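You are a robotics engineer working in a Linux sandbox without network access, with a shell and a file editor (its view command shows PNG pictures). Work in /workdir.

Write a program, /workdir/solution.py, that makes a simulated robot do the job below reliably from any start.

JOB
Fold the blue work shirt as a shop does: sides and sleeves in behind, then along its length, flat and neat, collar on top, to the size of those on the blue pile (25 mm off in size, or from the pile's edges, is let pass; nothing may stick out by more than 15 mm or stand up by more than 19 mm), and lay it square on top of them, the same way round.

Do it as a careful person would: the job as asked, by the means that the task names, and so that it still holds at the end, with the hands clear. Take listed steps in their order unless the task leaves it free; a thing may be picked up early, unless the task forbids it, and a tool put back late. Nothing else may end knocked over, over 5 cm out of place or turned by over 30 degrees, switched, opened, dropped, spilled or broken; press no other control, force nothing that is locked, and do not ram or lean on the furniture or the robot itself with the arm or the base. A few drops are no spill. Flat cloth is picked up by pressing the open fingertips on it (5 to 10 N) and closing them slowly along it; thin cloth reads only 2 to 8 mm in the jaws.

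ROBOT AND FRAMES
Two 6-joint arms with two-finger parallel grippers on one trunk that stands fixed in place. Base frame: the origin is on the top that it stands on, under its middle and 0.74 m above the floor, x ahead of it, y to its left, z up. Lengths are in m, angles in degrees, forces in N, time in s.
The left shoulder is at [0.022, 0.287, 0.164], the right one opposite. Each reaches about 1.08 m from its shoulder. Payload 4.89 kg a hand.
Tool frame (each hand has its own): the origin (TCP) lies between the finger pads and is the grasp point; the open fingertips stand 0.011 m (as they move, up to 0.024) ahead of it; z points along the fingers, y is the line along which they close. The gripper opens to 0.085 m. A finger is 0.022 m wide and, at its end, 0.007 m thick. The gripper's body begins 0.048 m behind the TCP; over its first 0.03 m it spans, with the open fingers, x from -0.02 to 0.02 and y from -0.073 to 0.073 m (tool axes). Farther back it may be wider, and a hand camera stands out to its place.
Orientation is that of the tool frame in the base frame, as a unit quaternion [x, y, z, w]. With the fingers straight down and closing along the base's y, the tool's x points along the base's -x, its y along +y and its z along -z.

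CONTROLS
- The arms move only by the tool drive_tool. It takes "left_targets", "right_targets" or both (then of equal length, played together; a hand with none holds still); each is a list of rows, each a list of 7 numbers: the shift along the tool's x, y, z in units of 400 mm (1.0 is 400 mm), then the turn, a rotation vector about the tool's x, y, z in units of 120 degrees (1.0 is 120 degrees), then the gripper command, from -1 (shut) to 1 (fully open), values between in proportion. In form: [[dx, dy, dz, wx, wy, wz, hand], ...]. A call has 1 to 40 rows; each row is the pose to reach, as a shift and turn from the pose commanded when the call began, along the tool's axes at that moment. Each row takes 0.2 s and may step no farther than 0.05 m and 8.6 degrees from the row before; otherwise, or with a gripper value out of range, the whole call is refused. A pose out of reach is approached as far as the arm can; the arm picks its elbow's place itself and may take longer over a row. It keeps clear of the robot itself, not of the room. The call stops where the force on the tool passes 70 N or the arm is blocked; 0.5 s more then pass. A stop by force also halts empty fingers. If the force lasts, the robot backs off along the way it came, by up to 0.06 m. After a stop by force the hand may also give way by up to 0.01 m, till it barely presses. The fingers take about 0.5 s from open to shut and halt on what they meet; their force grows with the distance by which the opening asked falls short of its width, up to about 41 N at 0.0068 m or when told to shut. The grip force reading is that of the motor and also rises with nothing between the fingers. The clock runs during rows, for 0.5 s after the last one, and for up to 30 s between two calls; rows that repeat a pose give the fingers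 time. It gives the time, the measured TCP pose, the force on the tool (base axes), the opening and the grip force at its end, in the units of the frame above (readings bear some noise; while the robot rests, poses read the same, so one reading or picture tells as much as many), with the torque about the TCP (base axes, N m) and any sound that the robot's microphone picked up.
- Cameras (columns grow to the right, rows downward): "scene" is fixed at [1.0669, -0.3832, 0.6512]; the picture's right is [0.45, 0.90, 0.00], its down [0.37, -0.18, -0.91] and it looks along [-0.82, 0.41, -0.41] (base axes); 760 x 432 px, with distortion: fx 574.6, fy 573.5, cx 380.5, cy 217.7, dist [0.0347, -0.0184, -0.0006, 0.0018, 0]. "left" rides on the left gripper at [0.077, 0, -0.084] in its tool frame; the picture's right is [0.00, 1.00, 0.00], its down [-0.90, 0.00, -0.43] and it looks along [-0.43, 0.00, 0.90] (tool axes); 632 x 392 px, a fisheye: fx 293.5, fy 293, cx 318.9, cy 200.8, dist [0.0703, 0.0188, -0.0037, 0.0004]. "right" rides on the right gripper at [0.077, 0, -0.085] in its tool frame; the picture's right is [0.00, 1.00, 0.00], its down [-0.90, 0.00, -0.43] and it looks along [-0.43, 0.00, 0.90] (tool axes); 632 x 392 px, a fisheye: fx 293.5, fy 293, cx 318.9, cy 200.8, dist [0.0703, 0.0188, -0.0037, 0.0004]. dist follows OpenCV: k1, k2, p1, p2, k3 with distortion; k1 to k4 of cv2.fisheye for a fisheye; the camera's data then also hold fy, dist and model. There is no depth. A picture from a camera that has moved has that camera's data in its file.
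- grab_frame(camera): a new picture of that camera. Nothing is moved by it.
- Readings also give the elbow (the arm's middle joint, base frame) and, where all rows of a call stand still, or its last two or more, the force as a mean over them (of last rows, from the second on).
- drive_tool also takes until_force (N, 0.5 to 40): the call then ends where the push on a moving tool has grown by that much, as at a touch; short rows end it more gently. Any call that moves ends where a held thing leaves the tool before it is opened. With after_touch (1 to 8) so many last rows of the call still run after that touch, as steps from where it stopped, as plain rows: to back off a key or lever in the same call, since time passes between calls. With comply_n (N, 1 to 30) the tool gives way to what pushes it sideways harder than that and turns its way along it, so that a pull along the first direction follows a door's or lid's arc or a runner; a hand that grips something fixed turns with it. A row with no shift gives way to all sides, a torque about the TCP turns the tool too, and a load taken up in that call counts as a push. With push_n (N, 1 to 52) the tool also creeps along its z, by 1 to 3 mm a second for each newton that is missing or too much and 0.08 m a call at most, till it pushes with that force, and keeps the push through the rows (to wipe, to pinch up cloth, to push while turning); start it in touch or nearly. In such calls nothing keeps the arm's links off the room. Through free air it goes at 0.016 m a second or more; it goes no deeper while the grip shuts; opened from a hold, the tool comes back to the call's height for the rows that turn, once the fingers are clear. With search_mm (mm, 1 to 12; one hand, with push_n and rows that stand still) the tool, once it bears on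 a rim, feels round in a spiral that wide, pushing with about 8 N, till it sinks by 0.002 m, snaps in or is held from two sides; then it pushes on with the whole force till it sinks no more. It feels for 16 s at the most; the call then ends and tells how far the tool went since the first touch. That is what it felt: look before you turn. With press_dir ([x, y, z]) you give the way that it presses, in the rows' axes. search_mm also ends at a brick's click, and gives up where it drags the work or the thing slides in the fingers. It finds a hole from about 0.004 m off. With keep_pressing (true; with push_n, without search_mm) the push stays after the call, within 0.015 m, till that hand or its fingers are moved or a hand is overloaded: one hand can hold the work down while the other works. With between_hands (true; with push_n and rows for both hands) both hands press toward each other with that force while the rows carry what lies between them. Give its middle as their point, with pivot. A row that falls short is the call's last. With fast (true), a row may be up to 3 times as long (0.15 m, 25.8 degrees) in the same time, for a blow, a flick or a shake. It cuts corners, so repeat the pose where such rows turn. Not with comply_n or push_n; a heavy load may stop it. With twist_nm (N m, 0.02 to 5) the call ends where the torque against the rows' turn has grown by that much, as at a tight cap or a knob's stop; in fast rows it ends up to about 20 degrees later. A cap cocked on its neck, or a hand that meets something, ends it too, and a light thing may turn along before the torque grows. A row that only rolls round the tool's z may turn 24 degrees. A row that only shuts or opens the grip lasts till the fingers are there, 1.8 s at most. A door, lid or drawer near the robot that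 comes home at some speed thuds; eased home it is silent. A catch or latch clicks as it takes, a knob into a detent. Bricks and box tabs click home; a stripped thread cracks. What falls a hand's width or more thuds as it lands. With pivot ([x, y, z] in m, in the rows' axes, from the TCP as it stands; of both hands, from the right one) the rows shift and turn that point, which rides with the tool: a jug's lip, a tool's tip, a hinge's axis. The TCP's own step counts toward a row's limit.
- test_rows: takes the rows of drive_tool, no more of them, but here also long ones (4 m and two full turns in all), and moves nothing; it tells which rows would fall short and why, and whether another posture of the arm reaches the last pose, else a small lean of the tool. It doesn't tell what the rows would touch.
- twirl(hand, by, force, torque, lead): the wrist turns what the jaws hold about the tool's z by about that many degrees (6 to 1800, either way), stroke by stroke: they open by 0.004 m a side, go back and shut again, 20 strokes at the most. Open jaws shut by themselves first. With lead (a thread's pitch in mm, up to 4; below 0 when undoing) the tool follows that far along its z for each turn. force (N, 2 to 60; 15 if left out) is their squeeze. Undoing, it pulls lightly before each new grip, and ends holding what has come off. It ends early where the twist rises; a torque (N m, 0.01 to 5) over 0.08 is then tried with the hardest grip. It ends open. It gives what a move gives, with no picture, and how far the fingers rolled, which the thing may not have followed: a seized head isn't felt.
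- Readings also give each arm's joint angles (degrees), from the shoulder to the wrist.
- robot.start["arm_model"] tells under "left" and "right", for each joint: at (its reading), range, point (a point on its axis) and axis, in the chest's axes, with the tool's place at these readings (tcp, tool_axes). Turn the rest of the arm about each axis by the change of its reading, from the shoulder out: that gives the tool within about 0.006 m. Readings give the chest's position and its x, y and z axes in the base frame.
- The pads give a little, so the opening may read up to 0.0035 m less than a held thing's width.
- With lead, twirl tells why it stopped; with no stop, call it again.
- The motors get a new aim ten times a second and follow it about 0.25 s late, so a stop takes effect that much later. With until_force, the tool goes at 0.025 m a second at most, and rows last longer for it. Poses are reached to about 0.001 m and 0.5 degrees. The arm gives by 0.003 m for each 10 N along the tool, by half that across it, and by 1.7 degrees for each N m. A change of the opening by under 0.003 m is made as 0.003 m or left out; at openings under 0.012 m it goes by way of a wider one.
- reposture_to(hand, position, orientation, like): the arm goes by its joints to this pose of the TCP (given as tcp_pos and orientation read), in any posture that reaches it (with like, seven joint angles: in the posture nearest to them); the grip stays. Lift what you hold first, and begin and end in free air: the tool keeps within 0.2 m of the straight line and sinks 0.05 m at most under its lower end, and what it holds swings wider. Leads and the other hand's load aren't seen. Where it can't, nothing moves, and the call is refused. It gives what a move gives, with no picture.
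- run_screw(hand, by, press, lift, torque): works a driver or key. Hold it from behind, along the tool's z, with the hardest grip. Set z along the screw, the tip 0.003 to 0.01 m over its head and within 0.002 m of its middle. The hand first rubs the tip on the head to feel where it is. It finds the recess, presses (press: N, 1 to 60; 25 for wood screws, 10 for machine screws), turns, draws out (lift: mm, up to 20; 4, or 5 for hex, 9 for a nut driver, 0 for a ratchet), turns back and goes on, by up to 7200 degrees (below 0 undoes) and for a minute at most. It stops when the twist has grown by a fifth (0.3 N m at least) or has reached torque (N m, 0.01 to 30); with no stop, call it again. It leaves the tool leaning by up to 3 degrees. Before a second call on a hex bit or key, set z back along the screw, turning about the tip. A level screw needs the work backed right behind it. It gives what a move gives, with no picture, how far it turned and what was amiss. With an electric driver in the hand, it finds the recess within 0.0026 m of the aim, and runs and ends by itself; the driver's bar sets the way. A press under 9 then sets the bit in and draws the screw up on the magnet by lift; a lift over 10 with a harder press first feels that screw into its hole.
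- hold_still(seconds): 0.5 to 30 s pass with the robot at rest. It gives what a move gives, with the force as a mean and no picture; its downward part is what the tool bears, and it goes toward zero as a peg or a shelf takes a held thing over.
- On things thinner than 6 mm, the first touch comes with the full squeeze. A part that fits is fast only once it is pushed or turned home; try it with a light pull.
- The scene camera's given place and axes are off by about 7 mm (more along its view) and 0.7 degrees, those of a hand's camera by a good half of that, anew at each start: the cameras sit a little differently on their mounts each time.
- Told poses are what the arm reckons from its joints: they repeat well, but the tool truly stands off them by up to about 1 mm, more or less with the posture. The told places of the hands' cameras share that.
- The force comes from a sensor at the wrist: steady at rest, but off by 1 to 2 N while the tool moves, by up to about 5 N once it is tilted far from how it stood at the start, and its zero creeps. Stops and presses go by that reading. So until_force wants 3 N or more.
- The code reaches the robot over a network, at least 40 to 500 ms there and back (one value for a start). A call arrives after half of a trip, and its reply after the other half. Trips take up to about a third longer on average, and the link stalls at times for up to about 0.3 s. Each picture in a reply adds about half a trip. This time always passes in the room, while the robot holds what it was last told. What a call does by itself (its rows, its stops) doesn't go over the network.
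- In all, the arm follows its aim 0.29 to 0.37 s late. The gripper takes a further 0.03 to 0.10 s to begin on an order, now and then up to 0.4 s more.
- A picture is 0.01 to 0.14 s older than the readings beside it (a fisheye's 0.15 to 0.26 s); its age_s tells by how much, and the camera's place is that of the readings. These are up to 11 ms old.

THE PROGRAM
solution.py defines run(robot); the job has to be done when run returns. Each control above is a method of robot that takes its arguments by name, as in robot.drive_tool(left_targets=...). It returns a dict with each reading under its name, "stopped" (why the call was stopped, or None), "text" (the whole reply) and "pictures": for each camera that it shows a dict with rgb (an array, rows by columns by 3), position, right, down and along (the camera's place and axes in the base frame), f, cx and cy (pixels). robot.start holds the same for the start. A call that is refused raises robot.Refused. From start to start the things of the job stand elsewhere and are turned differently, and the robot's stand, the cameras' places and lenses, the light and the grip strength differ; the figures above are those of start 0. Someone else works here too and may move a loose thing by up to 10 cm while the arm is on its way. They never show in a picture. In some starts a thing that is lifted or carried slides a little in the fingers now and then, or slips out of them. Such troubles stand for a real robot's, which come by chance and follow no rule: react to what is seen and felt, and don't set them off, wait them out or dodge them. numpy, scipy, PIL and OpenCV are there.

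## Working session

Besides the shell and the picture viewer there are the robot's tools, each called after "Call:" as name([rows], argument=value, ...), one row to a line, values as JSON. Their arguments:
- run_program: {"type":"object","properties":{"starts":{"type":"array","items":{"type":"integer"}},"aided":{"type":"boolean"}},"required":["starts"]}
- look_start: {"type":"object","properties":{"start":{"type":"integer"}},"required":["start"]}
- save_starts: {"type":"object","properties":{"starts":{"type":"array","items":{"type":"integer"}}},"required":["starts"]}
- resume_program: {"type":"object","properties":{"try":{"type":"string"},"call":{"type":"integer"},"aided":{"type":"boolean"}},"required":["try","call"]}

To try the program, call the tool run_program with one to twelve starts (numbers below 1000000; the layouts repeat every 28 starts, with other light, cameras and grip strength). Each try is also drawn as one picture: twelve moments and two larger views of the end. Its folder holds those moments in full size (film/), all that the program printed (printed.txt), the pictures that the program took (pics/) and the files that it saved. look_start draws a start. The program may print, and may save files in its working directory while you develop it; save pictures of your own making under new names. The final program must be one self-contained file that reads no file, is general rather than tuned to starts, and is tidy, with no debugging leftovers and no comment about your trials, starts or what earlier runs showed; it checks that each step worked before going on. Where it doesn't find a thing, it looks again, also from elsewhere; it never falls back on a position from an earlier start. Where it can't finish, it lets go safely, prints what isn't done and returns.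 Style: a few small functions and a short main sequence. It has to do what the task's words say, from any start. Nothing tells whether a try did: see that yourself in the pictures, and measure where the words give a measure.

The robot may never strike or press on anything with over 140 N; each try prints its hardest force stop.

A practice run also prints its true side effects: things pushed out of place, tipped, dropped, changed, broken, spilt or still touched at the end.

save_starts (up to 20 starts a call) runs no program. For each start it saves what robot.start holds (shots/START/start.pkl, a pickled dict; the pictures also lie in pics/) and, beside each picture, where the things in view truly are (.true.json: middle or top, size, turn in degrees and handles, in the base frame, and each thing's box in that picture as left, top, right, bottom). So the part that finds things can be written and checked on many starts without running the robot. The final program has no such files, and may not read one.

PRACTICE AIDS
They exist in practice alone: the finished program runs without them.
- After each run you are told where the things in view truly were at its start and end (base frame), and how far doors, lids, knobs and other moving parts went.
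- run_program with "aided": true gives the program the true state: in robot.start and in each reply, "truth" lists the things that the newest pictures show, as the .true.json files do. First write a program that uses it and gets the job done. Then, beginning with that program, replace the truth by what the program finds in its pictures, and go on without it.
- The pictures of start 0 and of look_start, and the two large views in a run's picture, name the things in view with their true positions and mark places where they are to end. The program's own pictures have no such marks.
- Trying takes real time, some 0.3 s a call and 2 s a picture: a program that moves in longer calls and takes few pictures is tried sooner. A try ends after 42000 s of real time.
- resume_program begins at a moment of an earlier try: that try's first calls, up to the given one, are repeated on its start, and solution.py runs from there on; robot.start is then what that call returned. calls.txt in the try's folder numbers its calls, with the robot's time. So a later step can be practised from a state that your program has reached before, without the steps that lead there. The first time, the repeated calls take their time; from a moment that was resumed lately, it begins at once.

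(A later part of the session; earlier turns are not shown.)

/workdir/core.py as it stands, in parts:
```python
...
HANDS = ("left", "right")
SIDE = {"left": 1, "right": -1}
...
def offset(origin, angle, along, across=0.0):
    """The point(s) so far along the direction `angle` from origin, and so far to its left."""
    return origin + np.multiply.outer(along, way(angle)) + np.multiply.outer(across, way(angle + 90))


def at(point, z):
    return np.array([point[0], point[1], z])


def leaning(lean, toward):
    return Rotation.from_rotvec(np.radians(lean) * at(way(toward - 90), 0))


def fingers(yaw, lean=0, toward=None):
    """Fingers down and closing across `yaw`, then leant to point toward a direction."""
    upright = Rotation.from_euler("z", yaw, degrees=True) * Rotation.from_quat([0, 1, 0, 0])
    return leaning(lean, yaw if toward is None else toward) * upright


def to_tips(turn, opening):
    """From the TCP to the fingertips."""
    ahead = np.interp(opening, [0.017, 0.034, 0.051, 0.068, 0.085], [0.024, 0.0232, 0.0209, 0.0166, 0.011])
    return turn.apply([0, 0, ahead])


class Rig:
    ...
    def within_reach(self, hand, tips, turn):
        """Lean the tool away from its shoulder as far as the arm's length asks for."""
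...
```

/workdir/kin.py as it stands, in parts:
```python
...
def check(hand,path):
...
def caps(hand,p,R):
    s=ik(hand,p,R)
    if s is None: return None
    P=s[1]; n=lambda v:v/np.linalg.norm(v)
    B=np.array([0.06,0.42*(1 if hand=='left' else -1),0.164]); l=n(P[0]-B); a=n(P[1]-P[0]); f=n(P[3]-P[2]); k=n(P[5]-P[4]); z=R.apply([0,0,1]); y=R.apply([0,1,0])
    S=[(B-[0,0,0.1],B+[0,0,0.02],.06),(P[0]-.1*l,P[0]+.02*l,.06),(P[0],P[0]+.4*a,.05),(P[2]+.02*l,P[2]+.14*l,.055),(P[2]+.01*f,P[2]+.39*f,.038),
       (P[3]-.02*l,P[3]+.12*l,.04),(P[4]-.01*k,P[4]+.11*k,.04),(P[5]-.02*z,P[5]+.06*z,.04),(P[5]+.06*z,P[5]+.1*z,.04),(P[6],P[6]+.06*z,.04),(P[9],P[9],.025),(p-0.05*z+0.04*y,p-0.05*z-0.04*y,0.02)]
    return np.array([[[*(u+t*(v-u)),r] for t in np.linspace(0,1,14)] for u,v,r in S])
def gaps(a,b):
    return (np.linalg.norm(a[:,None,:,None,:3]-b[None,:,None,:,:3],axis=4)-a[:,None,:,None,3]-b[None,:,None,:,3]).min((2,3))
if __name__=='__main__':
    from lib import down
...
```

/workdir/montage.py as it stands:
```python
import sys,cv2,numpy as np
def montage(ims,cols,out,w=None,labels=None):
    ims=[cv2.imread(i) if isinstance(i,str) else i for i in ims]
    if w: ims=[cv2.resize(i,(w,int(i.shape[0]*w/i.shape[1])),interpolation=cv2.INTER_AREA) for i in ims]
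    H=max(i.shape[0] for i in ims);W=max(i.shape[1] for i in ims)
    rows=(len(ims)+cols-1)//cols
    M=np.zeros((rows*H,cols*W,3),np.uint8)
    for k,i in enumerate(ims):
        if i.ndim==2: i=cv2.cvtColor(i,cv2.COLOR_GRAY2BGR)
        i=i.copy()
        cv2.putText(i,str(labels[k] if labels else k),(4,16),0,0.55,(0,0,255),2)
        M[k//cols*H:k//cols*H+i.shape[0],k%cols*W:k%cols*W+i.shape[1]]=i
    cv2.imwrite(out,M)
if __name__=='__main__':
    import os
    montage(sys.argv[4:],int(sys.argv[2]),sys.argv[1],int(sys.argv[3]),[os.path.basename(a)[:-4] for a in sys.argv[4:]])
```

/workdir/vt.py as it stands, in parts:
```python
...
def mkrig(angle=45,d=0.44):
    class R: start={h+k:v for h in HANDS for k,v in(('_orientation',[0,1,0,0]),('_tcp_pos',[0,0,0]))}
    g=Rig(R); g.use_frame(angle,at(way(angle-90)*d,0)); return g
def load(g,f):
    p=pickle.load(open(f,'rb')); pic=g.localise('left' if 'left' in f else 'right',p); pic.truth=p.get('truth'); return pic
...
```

```bash
cd /workdir && cat x1.py; cat vt.py; ls runs | tail -20; cat > t8.py <<'E'
import pickle,glob,kin,numpy as np,collections
from scipy.spatial.transform import Rotation as Rot
for f in sorted(glob.glob('runs/016*/probe.pkl')):
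    out=[]
    for a,P,t in pickle.load(open(f,'rb')):
        if 'row 1' in t: continue
        c=[kin.caps(h,P[h][0],Rot.from_quat(P[h][1])) for h in('left','right')]
        if c[0] is None or c[1] is None: continue
        G=kin.gaps(*c); i,j=np.unravel_index(G.argmin(),G.shape)
        out.append((round(G.min(),3),'short' in t,kin.NAMES[i],kin.NAMES[j],a,t[:60]))
    out.sort()
    print(f,len(out))
    print(' free lowest',[o[:5] for o in out if not o[1]][:4])
    print(' blocked highest',[o[:5] for o in out if o[1]][-4:])
E
python t8.py
```

```text
import pickle,os,time
def run(robot):
    rig=Rig(robot); survey(rig); rng=np.random.default_rng(int(os.getcwd().split('start')[-1])); out=[]; U=rng.uniform
    rig.move(left=[((0.55,0.1,0.35),fingers(-60,-5),OPEN)],right=[((0.25,0.25,0.25),fingers(-50,10),OPEN)])
    def hold(centre,collar,z,lean,splay,half):
        P={}
        for hand,apart in zip(HANDS,splay):
            tips=at(offset(np.array(centre),collar,0,-SIDE[hand]*half),z)
            P[hand]=(tips,rig.within_reach(hand,tips,leaning(lean,collar)*fingers(collar-90,-SIDE[hand]*apart)),0.075 if z<0.1 else 0.0)
        return P
    for k in range(260):
        if k%3<2:
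            z=U(0,0.06) if k%3==0 else U(0.05,0.4)
            a=[(U(0.27,0.37),U(0.15,0.2)),U(-3,3)+U(0,100)*z*(k%3),z,U(0,20)*(k%3),(U(5,25),U(10,30)),U(0.11,0.135)]
            pre=hold((0.33,0.15),45,z,10,(5,20),0.14)
        else:
            a=[(U(0.74,0.86),U(0.4,0.48)),U(80,100),U(0.33,0.43),U(0,30),(U(-5,10),U(25,45)),0.13]
            pre=hold((0.6,0.2),85,0.4,20,(0,30),0.14)
        P=hold(*a)
        try: r=robot.test_rows(**{h+'_targets':[rig.row(h,pre[h]),rig.row(h,P[h])] for h in HANDS}); t=r['text'] if isinstance(r,dict) else str(r)
        except Exception as e: t='ERR '+str(e)
        out.append((a,{h:(rig.into.inv().apply(P[h][0]-to_tips(*P[h][1:]))+rig.origin,(rig.into.inv()*P[h][1]).as_quat()) for h in HANDS},t))
    pickle.dump(out,open('probe.pkl','wb'))
# vision test helpers
import core, pickle, numpy as np, cv2, glob, time
from core import *
from montage import montage
def mkrig(angle=45,d=0.44):
    class R: start={h+k:v for h in HANDS for k,v in(('_orientation',[0,1,0,0]),('_tcp_pos',[0,0,0]))}
    g=Rig(R); g.use_frame(angle,at(way(angle-90)*d,0)); return g
def load(g,f):
    p=pickle.load(open(f,'rb')); pic=g.localise('left' if 'left' in f else 'right',p); pic.truth=p.get('truth'); return pic
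def draw(pic,z=0.004,u0=-0.1,u1=1.15,res=0.002,w0=-0.1,w1=0.6):
    G=np.stack(np.meshgrid(np.arange(u0,u1,res),np.arange(w1,w0,-res)),-1)
    im=np.dstack([(pic.sample(pic.rgb[...,k]/255,G,z)+1)*127.5 for k in(2,1,0)]).astype(np.uint8).copy()
    f=lambda p:(int(round((p[0]-u0)/res)),int(round((w1-p[1])/res)))
    return im,f
def poly(im,f,outline,origin,angle,c=(0,0,255)):
    o=np.array(outline); cv2.polylines(im,[np.array([f(p) for p in offset(origin,angle,o[:,0],o[:,1])])],False,c,1)
013_start3
013_start4
013_start6
013_start8
014_start29
014_start30
014_start31
014_start32
014_start35
014_start39
015_start57
015_start58
015_start59
015_start60
015_start63
015_start67
016_start11
016_start3
016_start6
016_start7
runs/016_start11/probe.pkl 260
 free lowest [(np.float64(0.0), False, 'upper', 'w3', [(0.27293259982133056, 0.16364921044046837), 3.7885329488820627, 0.059809512115820605, 15.500940775230863, (23.78566013476885, 21.597024939589605), 0.13052658526420308]), (np.float64(0.012), False, 'fore', 'w2', [(0.3686327388040398, 0.19490414294110134), 8.135605728048809, 0.3362863993766306, 3.3015972867061305, (9.5661273181576, 17.229658497383976), 0.11288502427293758]), (np.float64(0.012), False, 'upper', 'w3', [(0.29185589140967416, 0.19731285744126606), 2.974798549481818, 0.05260437286350918, 0.0, (24.96532718385416, 29.366232751669795), 0.12676564492417852]), (np.float64(0.018), False, 'w2', 'w1', [(0.3199277862440115, 0.18007491788116786), -2.8278659497683325, 0.0077142121661519765, 0.0, (6.408411523083936, 12.59547898798596), 0.13370821133229438])]
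 blocked highest [(np.float64(0.033), True, 'elbow', 'w3', [(0.31044546708427256, 0.18037633760692187), 5.820867830331373, 0.1559705521265843, 13.819405718678816, (13.28390932917035, 18.014580166579712), 0.11642036846702312]), (np.float64(0.034), True, 'elbow', 'eef', [(0.8248195687412857, 0.4717023139486791), 95.5960016652756, 0.37212166559686377, 3.998234169405639, (8.357081029780089, 38.910862585661306), 0.13]), (np.float64(0.042), True, 'elbow', 'grip', [(0.7960998033532604, 0.4496017012282274), 95.35150949642095, 0.41966580093748124, 6.122407519808734, (7.981895408375287, 34.925760172098904), 0.13]), (np.float64(0.045), True, 'elbow', 'grip', [(0.8362251158341579, 0.45749073737506263), 96.09256199836105, 0.40604156406201775, 8.017727308880922, (6.846107717402667, 29.983412918408128), 0.13])]
runs/016_start3/probe.pkl 260
 free lowest [(np.float64(-0.085), False, 'elbow', 'w3', [(0.3025943580493143, 0.16375668413225652), 2.77230350089544, 0.2714721819490292, 9.16772212017296, (22.92229849368988, 28.35778560402359), 0.12401140423142029]), (np.float64(-0.037), False, 'elbow', 'eef', [(0.30441495087512427, 0.18464936137123025), 5.194734408094398, 0.3375737092836222, 9.569260900533818, (23.64559208327903, 23.082080156306787), 0.11281417303820572]), (np.float64(0.01), False, 'w2', 'w1', [(0.307313923338174, 0.1846312040012908), 1.899906063107708, 0.04725413010386876, 0.0, (9.810886867362322, 14.935028988405193), 0.11239735032432091]), (np.float64(0.012), False, 'w2', 'w1', [(0.35330541517239716, 0.19155754449042373), 3.377497772721627, 0.0862416094547779, 8.273163261102036, (8.610717327748434, 14.321195537465414), 0.11346854308230013])]
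 blocked highest [(np.float64(0.028), True, 'elbow', 'w3', [(0.3609454579769297, 0.16964852219776044), 5.467634085935191, 0.18316560744648086, 9.615311406051639, (6.865842175028276, 20.934948158914292), 0.13303568655084455]), (np.float64(0.029), True, 'upper', 'w3', [(0.33161163270034955, 0.1950953320788758), 3.761336716231198, 0.10881459634146529, 12.497374976938662, (22.85104657621091, 14.00550759835288), 0.12036853042689481]), (np.float64(0.031), True, 'elbow', 'eef', [(0.8376360484214808, 0.4602912750998493), 97.22309842999329, 0.3844647864005847, 13.579656098929805, (4.374168103918205, 39.235962852546194), 0.13]), (np.float64(0.037), True, 'elbow', 'grip', [(0.7452298541519932, 0.4195269512410437), 95.21195060196786, 0.4286304913472375, 6.532695916542689, (9.690964133450338, 41.420288462454636), 0.13])]
runs/016_start6/probe.pkl 260
 free lowest [(np.float64(-0.06), False, 'elbow', 'eef', [(0.31443367209239287, 0.15439930408960525), 0.15416426487977697, 0.3504596066355846, 7.291711819107531, (23.34145441656168, 22.101787339300536), 0.13041825825217399]), (np.float64(-0.028), False, 'elbow', 'w2', [(0.30019536418409587, 0.1624547826027997), 18.14550994930007, 0.2888879297691433, 5.309153046312187, (21.76973154000977, 12.634721608583074), 0.13356573366853036]), (np.float64(0.006), False, 'w2', 'w1', [(0.3136074201607204, 0.16973047202892344), 2.9962157436971526, 0.14384870154805907, 14.69080817316452, (8.962422511820645, 13.769908548928143), 0.11316117512518521]), (np.float64(0.008), False, 'w2', 'w1', [(0.3310823425612584, 0.16682661662533574), 2.77000399227894, 0.06368163052431533, 14.509646463351483, (10.24349049238726, 13.427616900536268), 0.11419832932229496])]
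 blocked highest [(np.float64(0.029), True, 'elbow', 'w3', [(0.3551950796610305, 0.15421980916856884), 17.395939329668472, 0.22692898771385223, 9.611792942215649, (8.323025959520326, 15.385231445644294), 0.13167744948038335]), (np.float64(0.029), True, 'elbow', 'w3', [(0.8130803085465076, 0.4259686419560559), 87.04337399701878, 0.33755655008397717, 23.721039251576634, (-2.9730649984386845, 34.66797895529234), 0.13]), (np.float64(0.031), True, 'elbow', 'w3', [(0.8254897769317272, 0.41512817100307275), 96.32873170282255, 0.3844265122096531, 6.34204102220974, (0.999590784604198, 35.09884110207719), 0.13]), (np.float64(0.035), True, 'upper', 'w3', [(0.34369686558373325, 0.1657568257976049), 18.967925683376226, 0.19603875029849466, 7.77581235008433, (11.24482667409222, 20.64348904312318), 0.11896874370027673])]
runs/016_start7/probe.pkl 260
 free lowest [(np.float64(-0.03), False, 'w2', 'w1', [(0.3361755598290844, 0.17539347841223132), -2.007613394655626, 0.027345035739462162, 0.0, (6.0478351403541675, 14.330895342200773), 0.11325262540688136]), (np.float64(-0.024), False, 'elbow', 'eef', [(0.3645738379959387, 0.16864369214364475), 18.064014401485007, 0.37997274574722, 7.495321979506158, (20.132387905462927, 19.424236598820393), 0.12120496140450507]), (np.float64(-0.019), False, 'elbow', 'w2', [(0.2895572453040316, 0.15684659512666663), 21.84933936177677, 0.298348427839697, 9.761562717044507, (23.46368364881372, 23.127675318538735), 0.12552266951530336]), (np.float64(0.007), False, 'upper', 'w3', [(0.2900922019220555, 0.18913541911586698), 7.3798893682682944, 0.08245552524680044, 0.8898194441299867, (23.01639405297946, 17.645032943563738), 0.13315418595697298])]
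 blocked highest [(np.float64(0.031), True, 'elbow', 'w3', [(0.8075358277013074, 0.40140305486744693), 89.97572844876764, 0.3519967944975951, 11.574376035363581, (-3.8934385278261323, 38.1380220871782), 0.13]), (np.float64(0.035), True, 'elbow', 'w3', [(0.2739605578088632, 0.1726409821528204), 21.50773317257108, 0.3762398620980871, 1.4832219563481397, (16.864567863712914, 14.443937704545286), 0.1148887294834212]), (np.float64(0.037), True, 'elbow', 'w3', [(0.755496552976919, 0.4613487325390524), 97.65241439803836, 0.34972825698317467, 17.209235384955694, (4.581249490331544, 37.186685149851996), 0.13]), (np.float64(0.039), True, 'elbow', 'w2', [(0.8453825431301937, 0.4329316919925511), 98.45519152336935, 0.33687153521218616, 12.899905857034891, (2.7927222981678845, 44.018763911636995), 0.13])]
```

```bash
cd /workdir && ls shots; cat > t9.py <<'E'
import json,glob,numpy as np,os
for i in sorted(map(int,os.listdir('shots'))):
    for f in sorted(glob.glob(f'shots/{i}/pics/*true.json')):
        T=json.load(open(f)); T=T if isinstance(T,list) else T.get('things',T)
        t=[t for t in T if t['name']=='blue work shirt']
        if t:
            t=t[0]; P=np.array(t['own_corners']+[t['neck']]); print(i,t['top_z'],np.round(P[:,2],3),np.round([np.linalg.norm(P[k]-P[4]) for k in range(4)],3)); break
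E
python t9.py; cat runs/015_start59/log.txt | cut -c1-230
```

```text
0
1
10
11
12
13
14
15
16
17
18
19
2
20
21
22
23
24
25
26
27
3
4
5
6
7
8
9
0 0.133 [0.055 0.001 0.001 0.001 0.004] [0.072 0.085 0.055 0.088]
1 0.133 [0.055 0.002 0.001 0.001 0.004] [0.072 0.086 0.057 0.087]
2 0.133 [0.055 0.002 0.001 0.001 0.004] [0.072 0.085 0.056 0.088]
3 0.133 [0.055 0.002 0.001 0.001 0.004] [0.072 0.086 0.056 0.088]
4 0.133 [0.055 0.002 0.001 0.001 0.004] [0.072 0.086 0.056 0.087]
5 0.133 [0.055 0.002 0.001 0.001 0.004] [0.072 0.085 0.056 0.088]
6 0.133 [0.055 0.001 0.001 0.001 0.004] [0.072 0.086 0.057 0.088]
7 0.133 [0.055 0.002 0.001 0.001 0.004] [0.072 0.086 0.057 0.087]
8 0.133 [0.055 0.002 0.001 0.001 0.004] [0.072 0.086 0.057 0.087]
9 0.133 [0.055 0.002 0.001 0.001 0.004] [0.072 0.086 0.057 0.087]
10 0.133 [0.055 0.002 0.001 0.001 0.004] [0.072 0.086 0.055 0.088]
11 0.133 [0.055 0.002 0.001 0.001 0.004] [0.072 0.086 0.056 0.088]
12 0.133 [0.055 0.001 0.001 0.001 0.004] [0.071 0.086 0.056 0.088]
13 0.133 [0.055 0.001 0.001 0.001 0.004] [0.072 0.086 0.056 0.087]
14 0.133 [0.055 0.002 0.001 0.001 0.004] [0.072 0.086 0.056 0.088]
15 0.133 [0.055 0.002 0.001 0.001 0.004] [0.072 0.086 0.056 0.087]
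16 0.133 [0.055 0.002 0.001 0.001 0.004] [0.072 0.086 0.057 0.088]
17 0.133 [0.055 0.002 0.001 0.001 0.004] [0.072 0.086 0.056 0.087]
18 0.133 [0.055 0.002 0.001 0.001 0.004] [0.072 0.086 0.055 0.088]
19 0.133 [0.055 0.002 0.001 0.001 0.004] [0.072 0.086 0.056 0.087]
20 0.133 [0.055 0.002 0.001 0.001 0.004] [0.072 0.086 0.056 0.088]
21 0.133 [0.055 0.002 0.001 0.001 0.004] [0.071 0.086 0.056 0.088]
22 0.133 [0.055 0.002 0.001 0.001 0.004] [0.072 0.085 0.057 0.087]
23 0.133 [0.055 0.002 0.001 0.001 0.004] [0.072 0.086 0.056 0.087]
24 0.133 [0.055 0.002 0.001 0.001 0.004] [0.072 0.086 0.056 0.088]
25 0.133 [0.055 0.001 0.001 0.001 0.004] [0.072 0.086 0.057 0.087]
26 0.133 [0.055 0.001 0.001 0.001 0.004] [0.072 0.086 0.057 0.087]
27 0.133 [0.055 0.002 0.001 0.001 0.004] [0.072 0.086 0.057 0.087]
lane 59 {'SCENE': ('carry', 'follow')} {'RISE': 0.04, 'SPAN': 0.585}
1 survey t 2.4 wall 2 | l [0.452, 0.3, 0.59] w0.0852 F[0.6, -1.4, 0.6] | r [0.452, -0.18, 0.59] w0.0852 F[0.1, 1.0, -1.3] 
2 look left survey
      truth [[0.327, -0.049, 0.055], [0.417, -0.049, 0.002], [0.349, -0.058, 0.001], [0.363, 0.084, 0.001], [0.345, -0.002, 0.004]] top 0.133
3 look right survey
      truth [[0.327, -0.049, 0.055], [0.417, -0.049, 0.002], [0.349, -0.058, 0.001], [0.363, 0.084, 0.001], [0.345, -0.002, 0.004]] top 0.133
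    find_edge (np.float64(44.927487033725434), array([ 0.316, -0.317,  0.   ]))
4 survey t 5.0 wall 7 | l [0.5, 0.299, 0.55] w0.0852 F[0.1, -0.9, 0.3] | r [0.051, 0.081, 0.362] w0.0852 F[-0.4, -0.3, -0.3] 
5 seek t 6.3 wall 8 | l [0.62, 0.299, 0.55] w0.0852 F[-0.2, -0.8, 0.2] | r [0.051, 0.081, 0.362] w0.0852 F[-0.4, -0.2, -0.1] 
6 look left seek
      truth [[0.197, 0.182, 0.055], [0.261, 0.119, 0.002], [0.206, 0.16, 0.001], [0.316, 0.251, 0.001], [0.243, 0.203, 0.004]] top 0.133
    find_pile Pile(centre=array([0.596, 0.216]), angle=np.float64(2.5), width=0.28, length=0.365)
7 slide_pile t 15.5 wall 22 | l [0.76, 0.218, 0.075] w0.0852 F[-0.7, 0.3, -0.5] | r [0.051, 0.081, 0.362] w0.0852 F[-0.8, -0.2, -0.2] 
8 slide_pile t 16.9 wall 24 | l [0.76, 0.218, 0.211] w0.0852 F[-0.6, 0.3, -0.6] | r [0.051, 0.081, 0.362] w0.0852 F[-0.4, -0.2, -0.3] 
9 slide_pile>seek t 20.0 wall 26 | l [0.75, 0.3, 0.551] w0.0852 F[-0.4, -0.1, 0.0] | r [0.051, 0.081, 0.362] w0.0852 F[-0.3, -0.3, -0.3] 
10 look left slide_pile>seek
      truth [[0.197, 0.182, 0.055], [0.261, 0.119, 0.002], [0.206, 0.16, 0.001], [0.316, 0.251, 0.001], [0.243, 0.203, 0.004]] top 0.133
    find_pile Pile(centre=array([0.933, 0.213]), angle=np.float64(-0.5), width=0.28, length=0.365)
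11 take_diagonal>pick_up>seek t 23.1 wall 30 | l [0.36, 0.3, 0.551] w0.0852 F[0.1, -0.5, -0.4] | r [0.051, 0.081, 0.362] w0.0852 F[-0.6, -0.2, -0.2] 
12 look left take_diagonal>pick_up>seek
      truth [[0.197, 0.182, 0.055], [0.261, 0.119, 0.002], [0.206, 0.16, 0.001], [0.316, 0.251, 0.001], [0.243, 0.203, 0.004]] top 0.133
    find_heap (array([0.21 , 0.185]), True)
13 take_diagonal>pick_up t 26.6 wall 35 | l [0.602, 0.216, 0.455] w0.0852 F[3.1, 0.7, 2.2] | r [0.212, 0.187, 0.224] w0.0452 F[-0.4, 0.5, -0.4] 
14 take_diagonal>pick_up t 29.0 wall 136 | l [0.602, 0.216, 0.455] w0.0852 F[3.3, 0.5, 2.7] | r [0.212, 0.188, 0.102] w0.0064 F[0.4, -0.1, 0.7] 
15 take_diagonal>pick_up t 30.4 wall 208 | l [0.602, 0.216, 0.455] w0.0852 F[2.8, 0.7, 2.3] | r [0.211, 0.187, 0.246] w0.0064 F[-0.1, 0.3, -0.5] 
16 take_diagonal>pick_up t 35.3 wall 439 | l [0.602, 0.216, 0.455] w0.0852 F[3.1, 0.6, 2.2] | r [0.308, 0.209, 0.999] w0.0064 F[-5.0, -2.2, -4.8] 
17 look left take_diagonal>take_tip
      truth [[0.372, 0.18, 0.938], [0.45, 0.207, 0.718], [0.326, 0.194, 0.52], [0.355, 0.293, 0.751], [0.379, 0.232, 0.695]] top 1.041
    find_tip [-0.976 -0.     0.216]
18 take_diagonal>take_tip t 37.7 wall 561 | l [0.432, 0.327, 0.518] w0.0852 F[6.4, 2.8, 1.2] | r [0.308, 0.21, 1.0] w0.0064 F[-4.7, -2.1, -4.3] 
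19 look left take_diagonal>take_tip
      truth [[0.372, 0.18, 0.939], [0.451, 0.207, 0.718], [0.326, 0.196, 0.52], [0.355, 0.293, 0.751], [0.379, 0.233, 0.696]] top 1.041
    find_tip [-0.692 -0.715  0.099]
20 take_diagonal>take_tip t 41.4 wall 761 | l [0.313, 0.211, 0.528] w0.0024 F[5.9, 3.0, 0.9] | r [0.308, 0.209, 1.0] w0.0064 F[-4.7, -2.2, -4.2] 
    take_tip 0.4850305718239349
21 take_diagonal>hand_over t 48.5 wall 1053 | l [0.334, 0.237, 0.997] w0.002 F[9.8, 7.2, -1.0] | r [0.334, -0.053, 0.336] w0.0852 F[1.3, -0.3, -4.4] 
22 look right take_diagonal>take_tip
      truth [[0.313, 0.238, 0.256], [0.333, 0.31, 0.508], [0.332, 0.206, 1.006], [0.383, 0.128, 0.342], [0.383, 0.278, 0.672]] top 1.024
    find_tip [-0.056  0.992 -0.116]
23 take_diagonal>take_tip t 50.9 wall 1089 | l [0.334, 0.237, 0.997] w0.002 F[9.9, 7.1, -1.1] | r [0.212, 0.116, 0.274] w0.0852 F[-1.0, -0.6, -3.1] 
24 look right take_diagonal>take_tip
      truth [[0.323, 0.228, 0.256], [0.33, 0.304, 0.507], [0.332, 0.206, 1.006], [0.385, 0.12, 0.343], [0.381, 0.278, 0.671]] top 1.024
    find_tip [0.707 0.704 0.066]
25 take_diagonal>take_tip t 54.6 wall 1132 | l [0.334, 0.237, 0.997] w0.002 F[9.9, 7.1, -0.6] | r [0.317, 0.23, 0.278] w0.002 F[-1.8, -0.9, -2.7] 
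    take_tip 0.7366857717675628
26 spread t 62.1 wall 1230 | l [0.9, 0.354, 0.104] w0.002 F[0.4, 0.4, -0.4] | r [0.151, 0.353, 0.106] w0.002 F[0.1, 0.3, 0.2] 
27 spread t 64.2 wall 1260 | l [0.819, 0.323, 0.291] w0.0852 F[0.1, 0.4, -0.3] | r [0.151, 0.352, 0.106] w0.002 F[-0.4, 0.3, 0.1] 
28 spread>seek t 67.0 wall 1295 | l [0.5, 0.3, 0.551] w0.0852 F[-0.4, -0.5, 0.2] | r [0.151, 0.352, 0.106] w0.002 F[-0.1, 0.3, 0.1] 
29 look left spread>seek
      truth [[0.144, 0.353, 0.074], [0.475, 0.183, 0.002], [0.891, 0.326, 0.06], [0.364, 0.014, 0.001], [0.725, 0.104, 0.002]] top 0.115
    find_shoulder (array([0.516, 0.05 ]), -53)
30 spread>pinch t 71.4 wall 1351 | l [0.516, 0.053, 0.025] w0.0504 F[0.1, -0.2, 0.2] | r [0.151, 0.352, 0.106] w0.002 F[-0.4, 0.2, 0.2] 
31 spread>pinch t 75.0 wall 1413 | l [0.517, 0.052, 0.027] w0.0036 F[0.4, -0.8, 6.3] | r [0.151, 0.352, 0.106] w0.002 F[-0.5, 0.2, 0.2] 
32 spread>lay_out>hang t 76.3 wall 1436 | l [0.516, 0.052, 0.123] w0.0036 F[0.3, -0.3, -0.7] | r [0.151, 0.352, 0.207] w0.002 F[-0.3, -0.6, -1.2] 
33 spread>lay_out>hang>carry t 80.0 wall 1487 | l [0.674, -0.03, 0.537] w0.0036 F[1.5, 2.5, -1.9] | r [0.101, -0.04, 0.543] w0.002 F[0.6, 0.1, -0.7] 
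      truth [[0.093, -0.04, 0.511], [0.127, -0.031, 0.079], [0.645, -0.019, -0.019], [0.629, -0.071, 0.395], [0.761, -0.019, 0.344]] top 0.547
    hang None
35 spread>lay_out>carry t 85.3 wall 1554 | l [0.679, 0.429, 0.037] w0.0036 F[-2.3, -1.9, 1.2] | r [0.101, 0.43, 0.042] w0.002 F[0.6, -0.2, -2.3] 
      truth [[0.094, 0.443, 0.012], [0.127, 0.036, 0.002], [0.652, -0.016, -0.076], [0.625, 0.319, 0.007], [0.763, 0.28, 0.002]] top 0.049
37 spread>lay_out>release t 90.8 wall 1584 | l [0.5, 0.298, 0.548] w0.0852 F[-0.4, -0.6, -0.1] | r [0.05, 0.081, 0.361] w0.0852 F[-0.4, -0.1, -0.4] 
38 fold_sides>seek t 91.8 wall 1585 | l [0.5, 0.298, 0.548] w0.0852 F[-0.4, -0.4, 0.0] | r [0.05, 0.081, 0.362] w0.0852 F[-0.6, -0.1, -0.4] 
39 look left fold_sides>seek
      truth [[0.09, 0.443, 0.013], [0.127, 0.036, 0.002], [0.653, -0.015, -0.076], [0.622, 0.317, 0.007], [0.764, 0.279, 0.002]] top 0.034
    find_fold_line ((array([0.137, 0.096]), array([0.721, 0.133])), np.True_)
40 fold_sides>pinch t 96.1 wall 1597 | l [0.721, 0.134, 0.021] w0.0604 F[-1.0, 0.3, 3.2] | r [0.139, 0.1, 0.024] w0.0604 F[0.1, 0.1, 0.3] 
41 fold_sides>pinch t 99.3 wall 1643 | l [0.722, 0.133, 0.026] w0.0036 F[-0.6, -1.4, 8.3] | r [0.139, 0.099, 0.027] w0.004 F[-0.1, -1.1, 7.5] 
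42 fold_sides>hang t 100.7 wall 1665 | l [0.72, 0.134, 0.122] w0.0036 F[-0.6, -0.0, -0.8] | r [0.139, 0.1, 0.124] w0.004 F[0.3, 0.0, -0.6] 
43 fold_sides>hang>carry t 103.8 wall 1712 | l [0.639, -0.032, 0.517] w0.0036 F[1.1, 1.8, -1.3] | r [0.062, -0.041, 0.521] w0.004 F[-0.3, 0.3, -0.8] 
      truth [[0.038, -0.063, 0.13], [0.057, -0.05, 0.459], [0.588, -0.063, 0.304], [0.572, -0.038, 0.022], [0.694, -0.035, 0.375]] top 0.522
    hang None
45 fold_sides>carry t 108.7 wall 1784 | l [0.644, 0.408, 0.258] w0.0032 F[-2.4, -1.7, 0.6] | r [0.061, 0.402, 0.255] w0.0036 F[1.6, -0.3, -3.9] 
      truth [[0.041, 0.237, 0.002], [0.059, 0.42, 0.196], [0.583, 0.385, 0.046], [0.576, 0.138, 0.001], [0.692, 0.423, 0.119]] top 0.257
47 fold_sides>carry t 113.3 wall 1853 | l [0.643, 0.039, 0.031] w0.0032 F[-2.5, -0.4, 2.5] | r [0.059, 0.037, 0.031] w0.0036 F[0.8, 0.8, -1.7] 
      truth [[0.036, 0.214, 0.002], [0.05, 0.075, 0.009], [0.577, 0.227, 0.014], [0.575, 0.099, 0.001], [0.7, 0.171, 0.002]] top 0.042
49 fold_sides>release t 118.8 wall 1885 | l [0.499, 0.299, 0.548] w0.0852 F[-0.4, -0.9, -0.1] | r [0.051, 0.079, 0.359] w0.0852 F[-0.2, -0.4, -0.7] 
50 seek t 119.8 wall 1886 | l [0.499, 0.298, 0.548] w0.0852 F[-0.6, -1.1, -0.5] | r [0.051, 0.079, 0.359] w0.0852 F[-0.4, -0.3, -0.7] 
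51 look left seek
      truth [[0.036, 0.214, 0.002], [0.051, 0.08, 0.011], [0.577, 0.228, 0.013], [0.575, 0.099, 0.001], [0.7, 0.172, 0.002]] top 0.042
    find_strip (array([0.024, 0.027, 0.03 , ..., 0.708, 0.711, 0.714], shape=(231,)), array([0.296, 0.284, 0.053, ..., 0.239, 0.242, 0.245], shape=(231,)), array([0.314, 0.314, 0.314, ..., 0.26 , 0.254, 0.251], shape=(231,)))
52 slide_pile t 127.3 wall 1897 | l [1.041, 0.213, 0.208] w0.0852 F[0.1, 0.2, -0.1] | r [0.051, 0.079, 0.359] w0.0852 F[-0.4, -0.1, -0.7] 
53 slide_pile>seek t 130.8 wall 1900 | l [0.749, 0.298, 0.548] w0.0852 F[-0.2, 0.2, 0.1] | r [0.051, 0.079, 0.359] w0.0852 F[-0.5, -0.2, -0.1] 
54 look left slide_pile>seek
      truth [[0.036, 0.214, 0.002], [0.051, 0.08, 0.011], [0.577, 0.228, 0.013], [0.575, 0.099, 0.001], [0.7, 0.172, 0.002]] top 0.042
    find_pile Pile(centre=array([0.861, 0.21 ]), angle=np.float64(0.5), width=0.28, length=0.365)
55 feel_top t 134.4 wall 1903 | l [0.861, 0.21, 0.12] w0.0408 F[-0.4, -0.4, 0.1] | r [0.051, 0.079, 0.359] w0.0852 F[-0.4, -0.4, -0.5] 
56 feel_top t 137.8 wall 1906 | l [0.86, 0.21, 0.061] w0.0408 F[-0.1, -0.6, -0.4] | r [0.051, 0.079, 0.359] w0.0852 F[-0.4, 0.1, -0.4] stopped in row 14 (left hand): the force on the tool changed by as much as was asked; the comma
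57 feel_top t 139.3 wall 1907 | l [0.861, 0.21, 0.222] w0.0408 F[-0.4, -0.8, -0.4] | r [0.051, 0.079, 0.359] w0.0852 F[-0.4, 0.1, -0.4] 
    feel_top 0.03891221246566287
58 fold_onto_pile t 143.5 wall 1910 | l [0.351, 0.084, 0.139] w0.0408 F[-0.9, -1.2, 0.5] | r [0.355, 0.308, 0.127] w0.0852 F[-1.5, -0.1, 1.2] 
59 fold_onto_pile>pinch t 145.2 wall 1922 | l [0.352, 0.086, 0.019] w0.076 F[-1.3, 0.3, 6.8] | r [0.356, 0.31, 0.019] w0.076 F[-3.1, -1.7, 11.9] 
60 fold_onto_pile>pinch t 149.2 wall 1980 | l [0.352, 0.083, 0.028] w0.0064 F[-1.1, -1.3, 8.1] | r [0.356, 0.314, 0.028] w0.0064 F[-1.7, -0.6, 7.3] 
61 fold_onto_pile>follow t 156.8 wall 2085 | l [0.965, 0.419, 0.368] w0.006 F[-1.3, -1.2, 0.7] | r [0.734, 0.412, 0.358] w0.0052 F[-2.3, -0.7, -2.3] 
      truth [[0.769, 0.424, 0.043], [0.984, 0.424, 0.053], [0.887, 0.435, 0.104], [0.867, 0.428, 0.104], [0.844, 0.436, 0.026]] top 0.376
63 fold_onto_pile>follow t 162.1 wall 2158 | l [0.964, 0.062, 0.079] w0.0064 F[-1.1, 2.7, 4.8] | r [0.743, 0.048, 0.073] w0.0052 F[-0.3, 2.1, 1.1] 
      truth [[0.75, 0.353, 0.047], [0.996, 0.32, 0.055], [0.904, 0.308, 0.05], [0.871, 0.302, 0.052], [0.85, 0.384, 0.041]] top 0.086
65 fold_onto_pile>release t 169.1 wall 2193 | l [0.5, 0.302, 0.548] w0.0852 F[-0.3, -0.6, 0.6] | r [0.05, 0.081, 0.36] w0.0852 F[0.0, -0.1, -0.1] 
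66 seek t 171.1 wall 2194 | l [0.749, 0.303, 0.547] w0.0852 F[-0.6, -0.0, 0.1] | r [0.05, 0.081, 0.36] w0.0852 F[0.2, -0.1, -0.3] 
67 look left seek
      truth [[0.75, 0.352, 0.047], [0.997, 0.319, 0.055], [0.904, 0.308, 0.05], [0.872, 0.303, 0.051], [0.849, 0.383, 0.041]] top 0.082
    find_pile None
68 seek t 172.9 wall 2196 | l [0.669, 0.222, 0.548] w0.0852 F[0.3, -0.7, -0.1] | r [0.05, 0.081, 0.36] w0.0852 F[0.1, 0.0, -0.1] 
69 look left seek
      truth [[0.75, 0.352, 0.047], [0.997, 0.319, 0.055], [0.904, 0.308, 0.05], [0.872, 0.303, 0.051], [0.849, 0.383, 0.041]] top 0.082
    find_pile None
70 seek t 175.1 wall 2198 | l [0.829, 0.354, 0.547] w0.0852 F[0.0, -0.3, 0.1] | r [0.05, 0.081, 0.36] w0.0852 F[0.6, 0.0, -0.1] 
71 look left seek
      truth [[0.75, 0.352, 0.047], [0.997, 0.319, 0.055], [0.904, 0.308, 0.05], [0.872, 0.303, 0.051], [0.849, 0.383, 0.041]] top 0.082
    find_pile None
Traceback (most recent call last):
  File "solution.py", line 678, in run
    _run(spy)
    ~~~~^^^^^
  File "solution.py", line 622, in run
    slide_pile(rig, seek(rig, "the pile", find_pile, 0.75), home.centre[0], home.angle)
                    ~~~~^^^^^^^^^^^^^^^^^^^^^^^^^^^^^^^^^^
  File "solution.py", line 344, in seek
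    raise Trouble(f"{what} was not found")
<run_path>.Trouble: the pile was not found

end
```

```bash
cd /workdir && cat > t10.py <<'E'
import numpy as np,kin,itertools
from vt import *
TH=np.full((12,12),0.04); N=kin.NAMES
for a,b,v in(('w2','w1',0.018),('w1','w2',0.018),('w2','w2',0.02),('w1','w1',0.02),('elbow','grip',0.047),('fore','w2',0.025)): TH[N.index(a),N.index(b)]=v
G={d:mkrig(45,d) for d in(0.39,0.445,0.495)}
def clr(centre,collar,z,lean,splay,half=0.12,ds=G):
    out=9;why=None;extra=0
    for d in ds:
        g=G[d];C=[]
        for hand,apart in zip(HANDS,splay):
            tips=at(offset(np.array(centre),collar,0,-SIDE[hand]*half),z); t0=leaning(lean,collar)*fingers(collar-90,-SIDE[hand]*apart)
            t=g.within_reach(hand,tips,t0); extra=max(extra,np.degrees((t*t0.inv()).magnitude()))
            p=g.into.inv().apply(tips-to_tips(t,0))+g.origin; R=g.into.inv()*t
            if kin.check(hand,[(p,R)]): return -1,('ik',hand,d),extra
            C.append(kin.caps(hand,p,R))
        M=kin.gaps(*C)-TH; i,j=np.unravel_index(M.argmin(),M.shape)
        if M.min()<out: out=M.min();why=(N[i],N[j],d)
    return round(float(out),3),why,round(extra)
def best(centre,collar,z,half=0.12,leans=(-15,0,15,25),need=0.005):
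    R=[]
    for lean in leans:
        for sl in(-5,0,5,10,15,20):
            for sr in(0,5,10,15,20,25,30,35):
                R.append((lean**2*.5+sl**2+sr**2,lean,sl,sr))
    R.sort(); out=[]
    for _,lean,sl,sr in R:
        c=clr(centre,collar,z,lean,(sl,sr),half)
        if c[0]>need: out.append((lean,sl,sr,*c))
        if len(out)>=2: break
    return out
if __name__=='__main__':
    for u in(0.305,0.35):
      for z,col in((0,0),(0.05,0),(0.1,0),(0.2,0),(0.3,0),(0.38,0),(0.1,15),(0.2,15),(0.2,30),(0.3,30),(0.38,45)):
        print(u,z,col,best((u,0.18),col,z))
E
time python t10.py
```

```text
0.305 0 0 [(0, 15, 15, 0.011, ('w2', 'fore', 0.39), 0), (0, 20, 10, 0.017, ('w2', 'fore', 0.39), 0)]
0.305 0.05 0 [(0, 15, 15, 0.011, ('w2', 'fore', 0.39), 0), (15, 20, 5, 0.009, ('w2', 'fore', 0.39), 0)]
0.305 0.1 0 [(15, 20, 5, 0.009, ('w2', 'fore', 0.39), 0), (15, 15, 15, 0.013, ('upper', 'w3', 0.39), 0)]
0.305 0.2 0 [(25, 20, 0, 0.008, ('w2', 'fore', 0.39), 0)]
0.305 0.3 0 []
0.305 0.38 0 []
0.305 0.1 15 [(0, 10, 0, 0.009, ('w2', 'fore', 0.39), 0), (15, 0, 0, 0.009, ('w2', 'fore', 0.39), 0)]
0.305 0.2 15 [(0, 10, 0, 0.009, ('w2', 'fore', 0.39), 0), (15, 0, 0, 0.009, ('w2', 'fore', 0.39), 0)]
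0.305 0.2 30 [(0, 0, 0, 0.016, ('w2', 'w3', 0.39), 0), (0, 0, 5, 0.038, ('w2', 'w3', 0.39), 0)]
0.305 0.3 30 [(0, 0, 0, 0.016, ('w2', 'w3', 0.39), 0), (0, 0, 5, 0.038, ('w2', 'w3', 0.39), 0)]
0.305 0.38 45 [(0, 0, 0, 0.029, ('w2', 'w3', 0.39), 0), (0, -5, 0, 0.009, ('w2', 'w3', 0.39), 0)]
0.35 0 0 [(0, 15, 15, 0.012, ('w2', 'fore', 0.39), 0), (0, 10, 20, 0.006, ('w2', 'fore', 0.39), 0)]
0.35 0.05 0 [(0, 10, 20, 0.007, ('w2', 'fore', 0.39), 0), (15, 20, 5, 0.008, ('w2', 'fore', 0.39), 0)]
0.35 0.1 0 [(15, 15, 15, 0.01, ('fore', 'w3', 0.495), 0), (15, 10, 20, 0.006, ('w2', 'fore', 0.39), 0)]
0.35 0.2 0 []
0.35 0.3 0 []
0.35 0.38 0 []
0.35 0.1 15 [(0, 10, 5, 0.011, ('w2', 'fore', 0.39), 0), (15, 5, 0, 0.009, ('w2', 'fore', 0.39), 0)]
0.35 0.2 15 [(15, 5, 0, 0.01, ('w2', 'fore', 0.39), 0), (15, 5, 5, 0.012, ('w2', 'fore', 0.39), 0)]
0.35 0.2 30 [(0, 0, 0, 0.013, ('w2', 'w3', 0.39), 0), (0, 0, 5, 0.035, ('w2', 'w3', 0.39), 0)]
0.35 0.3 30 [(0, 0, 0, 0.013, ('w2', 'w3', 0.39), 0), (0, 0, 5, 0.035, ('w2', 'w3', 0.39), 0)]
0.35 0.38 45 [(0, 0, 0, 0.023, ('w2', 'w3', 0.39), 0), (0, 0, 5, 0.045, ('w2', 'w3', 0.39), 0)]
real	0m13.512s
user	0m13.454s
sys	0m0.094s
```

```bash
cd /workdir && cat > t11.py <<'E'
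from t10 import *
for pu,pa,pw in((0.82,0,0.22),(0.82,0,0.26),(0.84,8,0.22),(0.84,8,0.26),(0.85,0,0.24),(0.87,0,0.24)):
    print('pile',pu,pa,pw)
    for along,z in((0.21,0.42),(0.21,0.35),(0.1,0.3),(-0.05,0.15),(-0.16,0.06)):
        c=offset(np.array([pu,pw]),pa+90,along)
        print('   ',along,z,best(c,pa+90,z,0.125,(0,15,25)))
E
time python t11.py
```

```text
pile 0.82 0 0.22
    0.21 0.42 [(15, 0, 0, 0.013, ('elbow', 'grip', 0.39), 54), (15, -5, 0, 0.04, ('elbow', 'grip', 0.39), 54)]
    0.21 0.35 [(0, -5, 0, 0.016, ('elbow', 'w3', 0.39), 50), (0, -5, 5, 0.006, ('elbow', 'w3', 0.39), 44)]
    0.1 0.3 [(0, 0, 0, 0.053, ('elbow', 'w3', 0.39), 36), (0, -5, 0, 0.067, ('elbow', 'w3', 0.39), 36)]
    -0.05 0.15 [(0, 0, 0, 0.097, ('cam', 'grip', 0.495), 18), (0, -5, 0, 0.088, ('cam', 'grip', 0.495), 18)]
    -0.16 0.06 [(0, 0, 0, 0.086, ('cam', 'grip', 0.495), 14), (0, -5, 0, 0.079, ('w2', 'w3', 0.39), 14)]
pile 0.82 0 0.26
    0.21 0.42 [(15, 0, 0, 0.011, ('elbow', 'grip', 0.39), 60), (15, -5, 0, 0.033, ('elbow', 'w3', 0.39), 60)]
    0.21 0.35 [(15, 0, 0, 0.038, ('elbow', 'w2', 0.39), 50), (15, -5, 0, 0.055, ('elbow', 'w2', 0.39), 50)]
    0.1 0.3 [(0, 0, 0, 0.038, ('elbow', 'w3', 0.39), 38), (0, -5, 0, 0.052, ('elbow', 'w3', 0.39), 38)]
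    -0.05 0.15 [(0, 0, 0, 0.101, ('cam', 'grip', 0.445), 20), (0, -5, 0, 0.091, ('cam', 'grip', 0.445), 20)]
    -0.16 0.06 [(0, 0, 0, 0.09, ('cam', 'grip', 0.495), 12), (0, -5, 0, 0.076, ('w2', 'w3', 0.39), 12)]
pile 0.84 8 0.22
    0.21 0.42 [(0, 0, 0, 0.013, ('elbow', 'w3', 0.39), 54), (0, -5, 0, 0.024, ('elbow', 'w2', 0.39), 54)]
    0.21 0.35 [(0, 0, 0, 0.022, ('elbow', 'w3', 0.39), 46), (0, -5, 0, 0.033, ('elbow', 'w3', 0.39), 46)]
    0.1 0.3 [(0, 0, 0, 0.073, ('elbow', 'w3', 0.39), 36), (0, -5, 0, 0.085, ('elbow', 'w3', 0.39), 36)]
    -0.05 0.15 [(0, 0, 0, 0.108, ('cam', 'grip', 0.495), 24), (0, -5, 0, 0.098, ('cam', 'grip', 0.495), 24)]
    -0.16 0.06 [(0, 0, 0, 0.101, ('cam', 'grip', 0.495), 24), (0, -5, 0, 0.095, ('cam', 'grip', 0.495), 24)]
pile 0.84 8 0.26
    0.21 0.42 [(15, 0, 0, 0.021, ('elbow', 'grip', 0.39), 56), (15, -5, 0, 0.045, ('elbow', 'w3', 0.39), 56)]
    0.21 0.35 [(0, -5, 0, 0.016, ('elbow', 'w3', 0.39), 50), (0, -5, 5, 0.009, ('elbow', 'w3', 0.39), 44)]
    0.1 0.3 [(0, 0, 0, 0.057, ('elbow', 'w3', 0.39), 38), (0, -5, 0, 0.069, ('elbow', 'w3', 0.39), 38)]
    -0.05 0.15 [(0, 0, 0, 0.108, ('cam', 'grip', 0.495), 26), (0, -5, 0, 0.098, ('cam', 'grip', 0.495), 26)]
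    -0.16 0.06 [(0, 0, 0, 0.108, ('cam', 'grip', 0.445), 24), (0, -5, 0, 0.098, ('cam', 'grip', 0.445), 24)]
pile 0.85 0 0.24
    0.21 0.42 [(0, -5, 0, 0.007, ('elbow', 'w2', 0.39), 74), (15, -5, 0, 0.032, ('elbow', 'grip', 0.445), 90)]
    0.21 0.35 [(0, 0, 0, 0.008, ('elbow', 'w2', 0.39), 62), (0, -5, 0, 0.02, ('elbow', 'w2', 0.39), 62)]
    0.1 0.3 [(0, 0, 0, 0.04, ('elbow', 'w3', 0.39), 44), (0, -5, 0, 0.053, ('elbow', 'w3', 0.39), 44)]
    -0.05 0.15 [(0, 0, 0, 0.105, ('elbow', 'w3', 0.39), 26), (0, -5, 0, 0.102, ('cam', 'grip', 0.445), 26)]
    -0.16 0.06 [(0, 0, 0, 0.094, ('cam', 'grip', 0.495), 20), (0, -5, 0, 0.09, ('cam', 'grip', 0.495), 20)]
pile 0.87 0 0.24
    0.21 0.42 [(0, -5, 0, 0.016, ('elbow', 'w3', 0.445), 90)]
    0.21 0.35 [(0, 0, 0, 0.017, ('upper', 'w2', 0.39), 74), (0, -5, 0, 0.027, ('upper', 'w3', 0.39), 74)]
    0.1 0.3 [(0, 0, 0, 0.04, ('elbow', 'w3', 0.39), 50), (0, -5, 0, 0.052, ('elbow', 'w3', 0.39), 50)]
    -0.05 0.15 [(0, 0, 0, 0.098, ('elbow', 'w3', 0.39), 30), (0, -5, 0, 0.109, ('cam', 'grip', 0.445), 30)]
    -0.16 0.06 [(0, 0, 0, 0.099, ('cam', 'grip', 0.495), 24), (0, -5, 0, 0.095, ('cam', 'grip', 0.495), 24)]
real	0m2.178s
user	0m2.279s
sys	0m0.070s
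```

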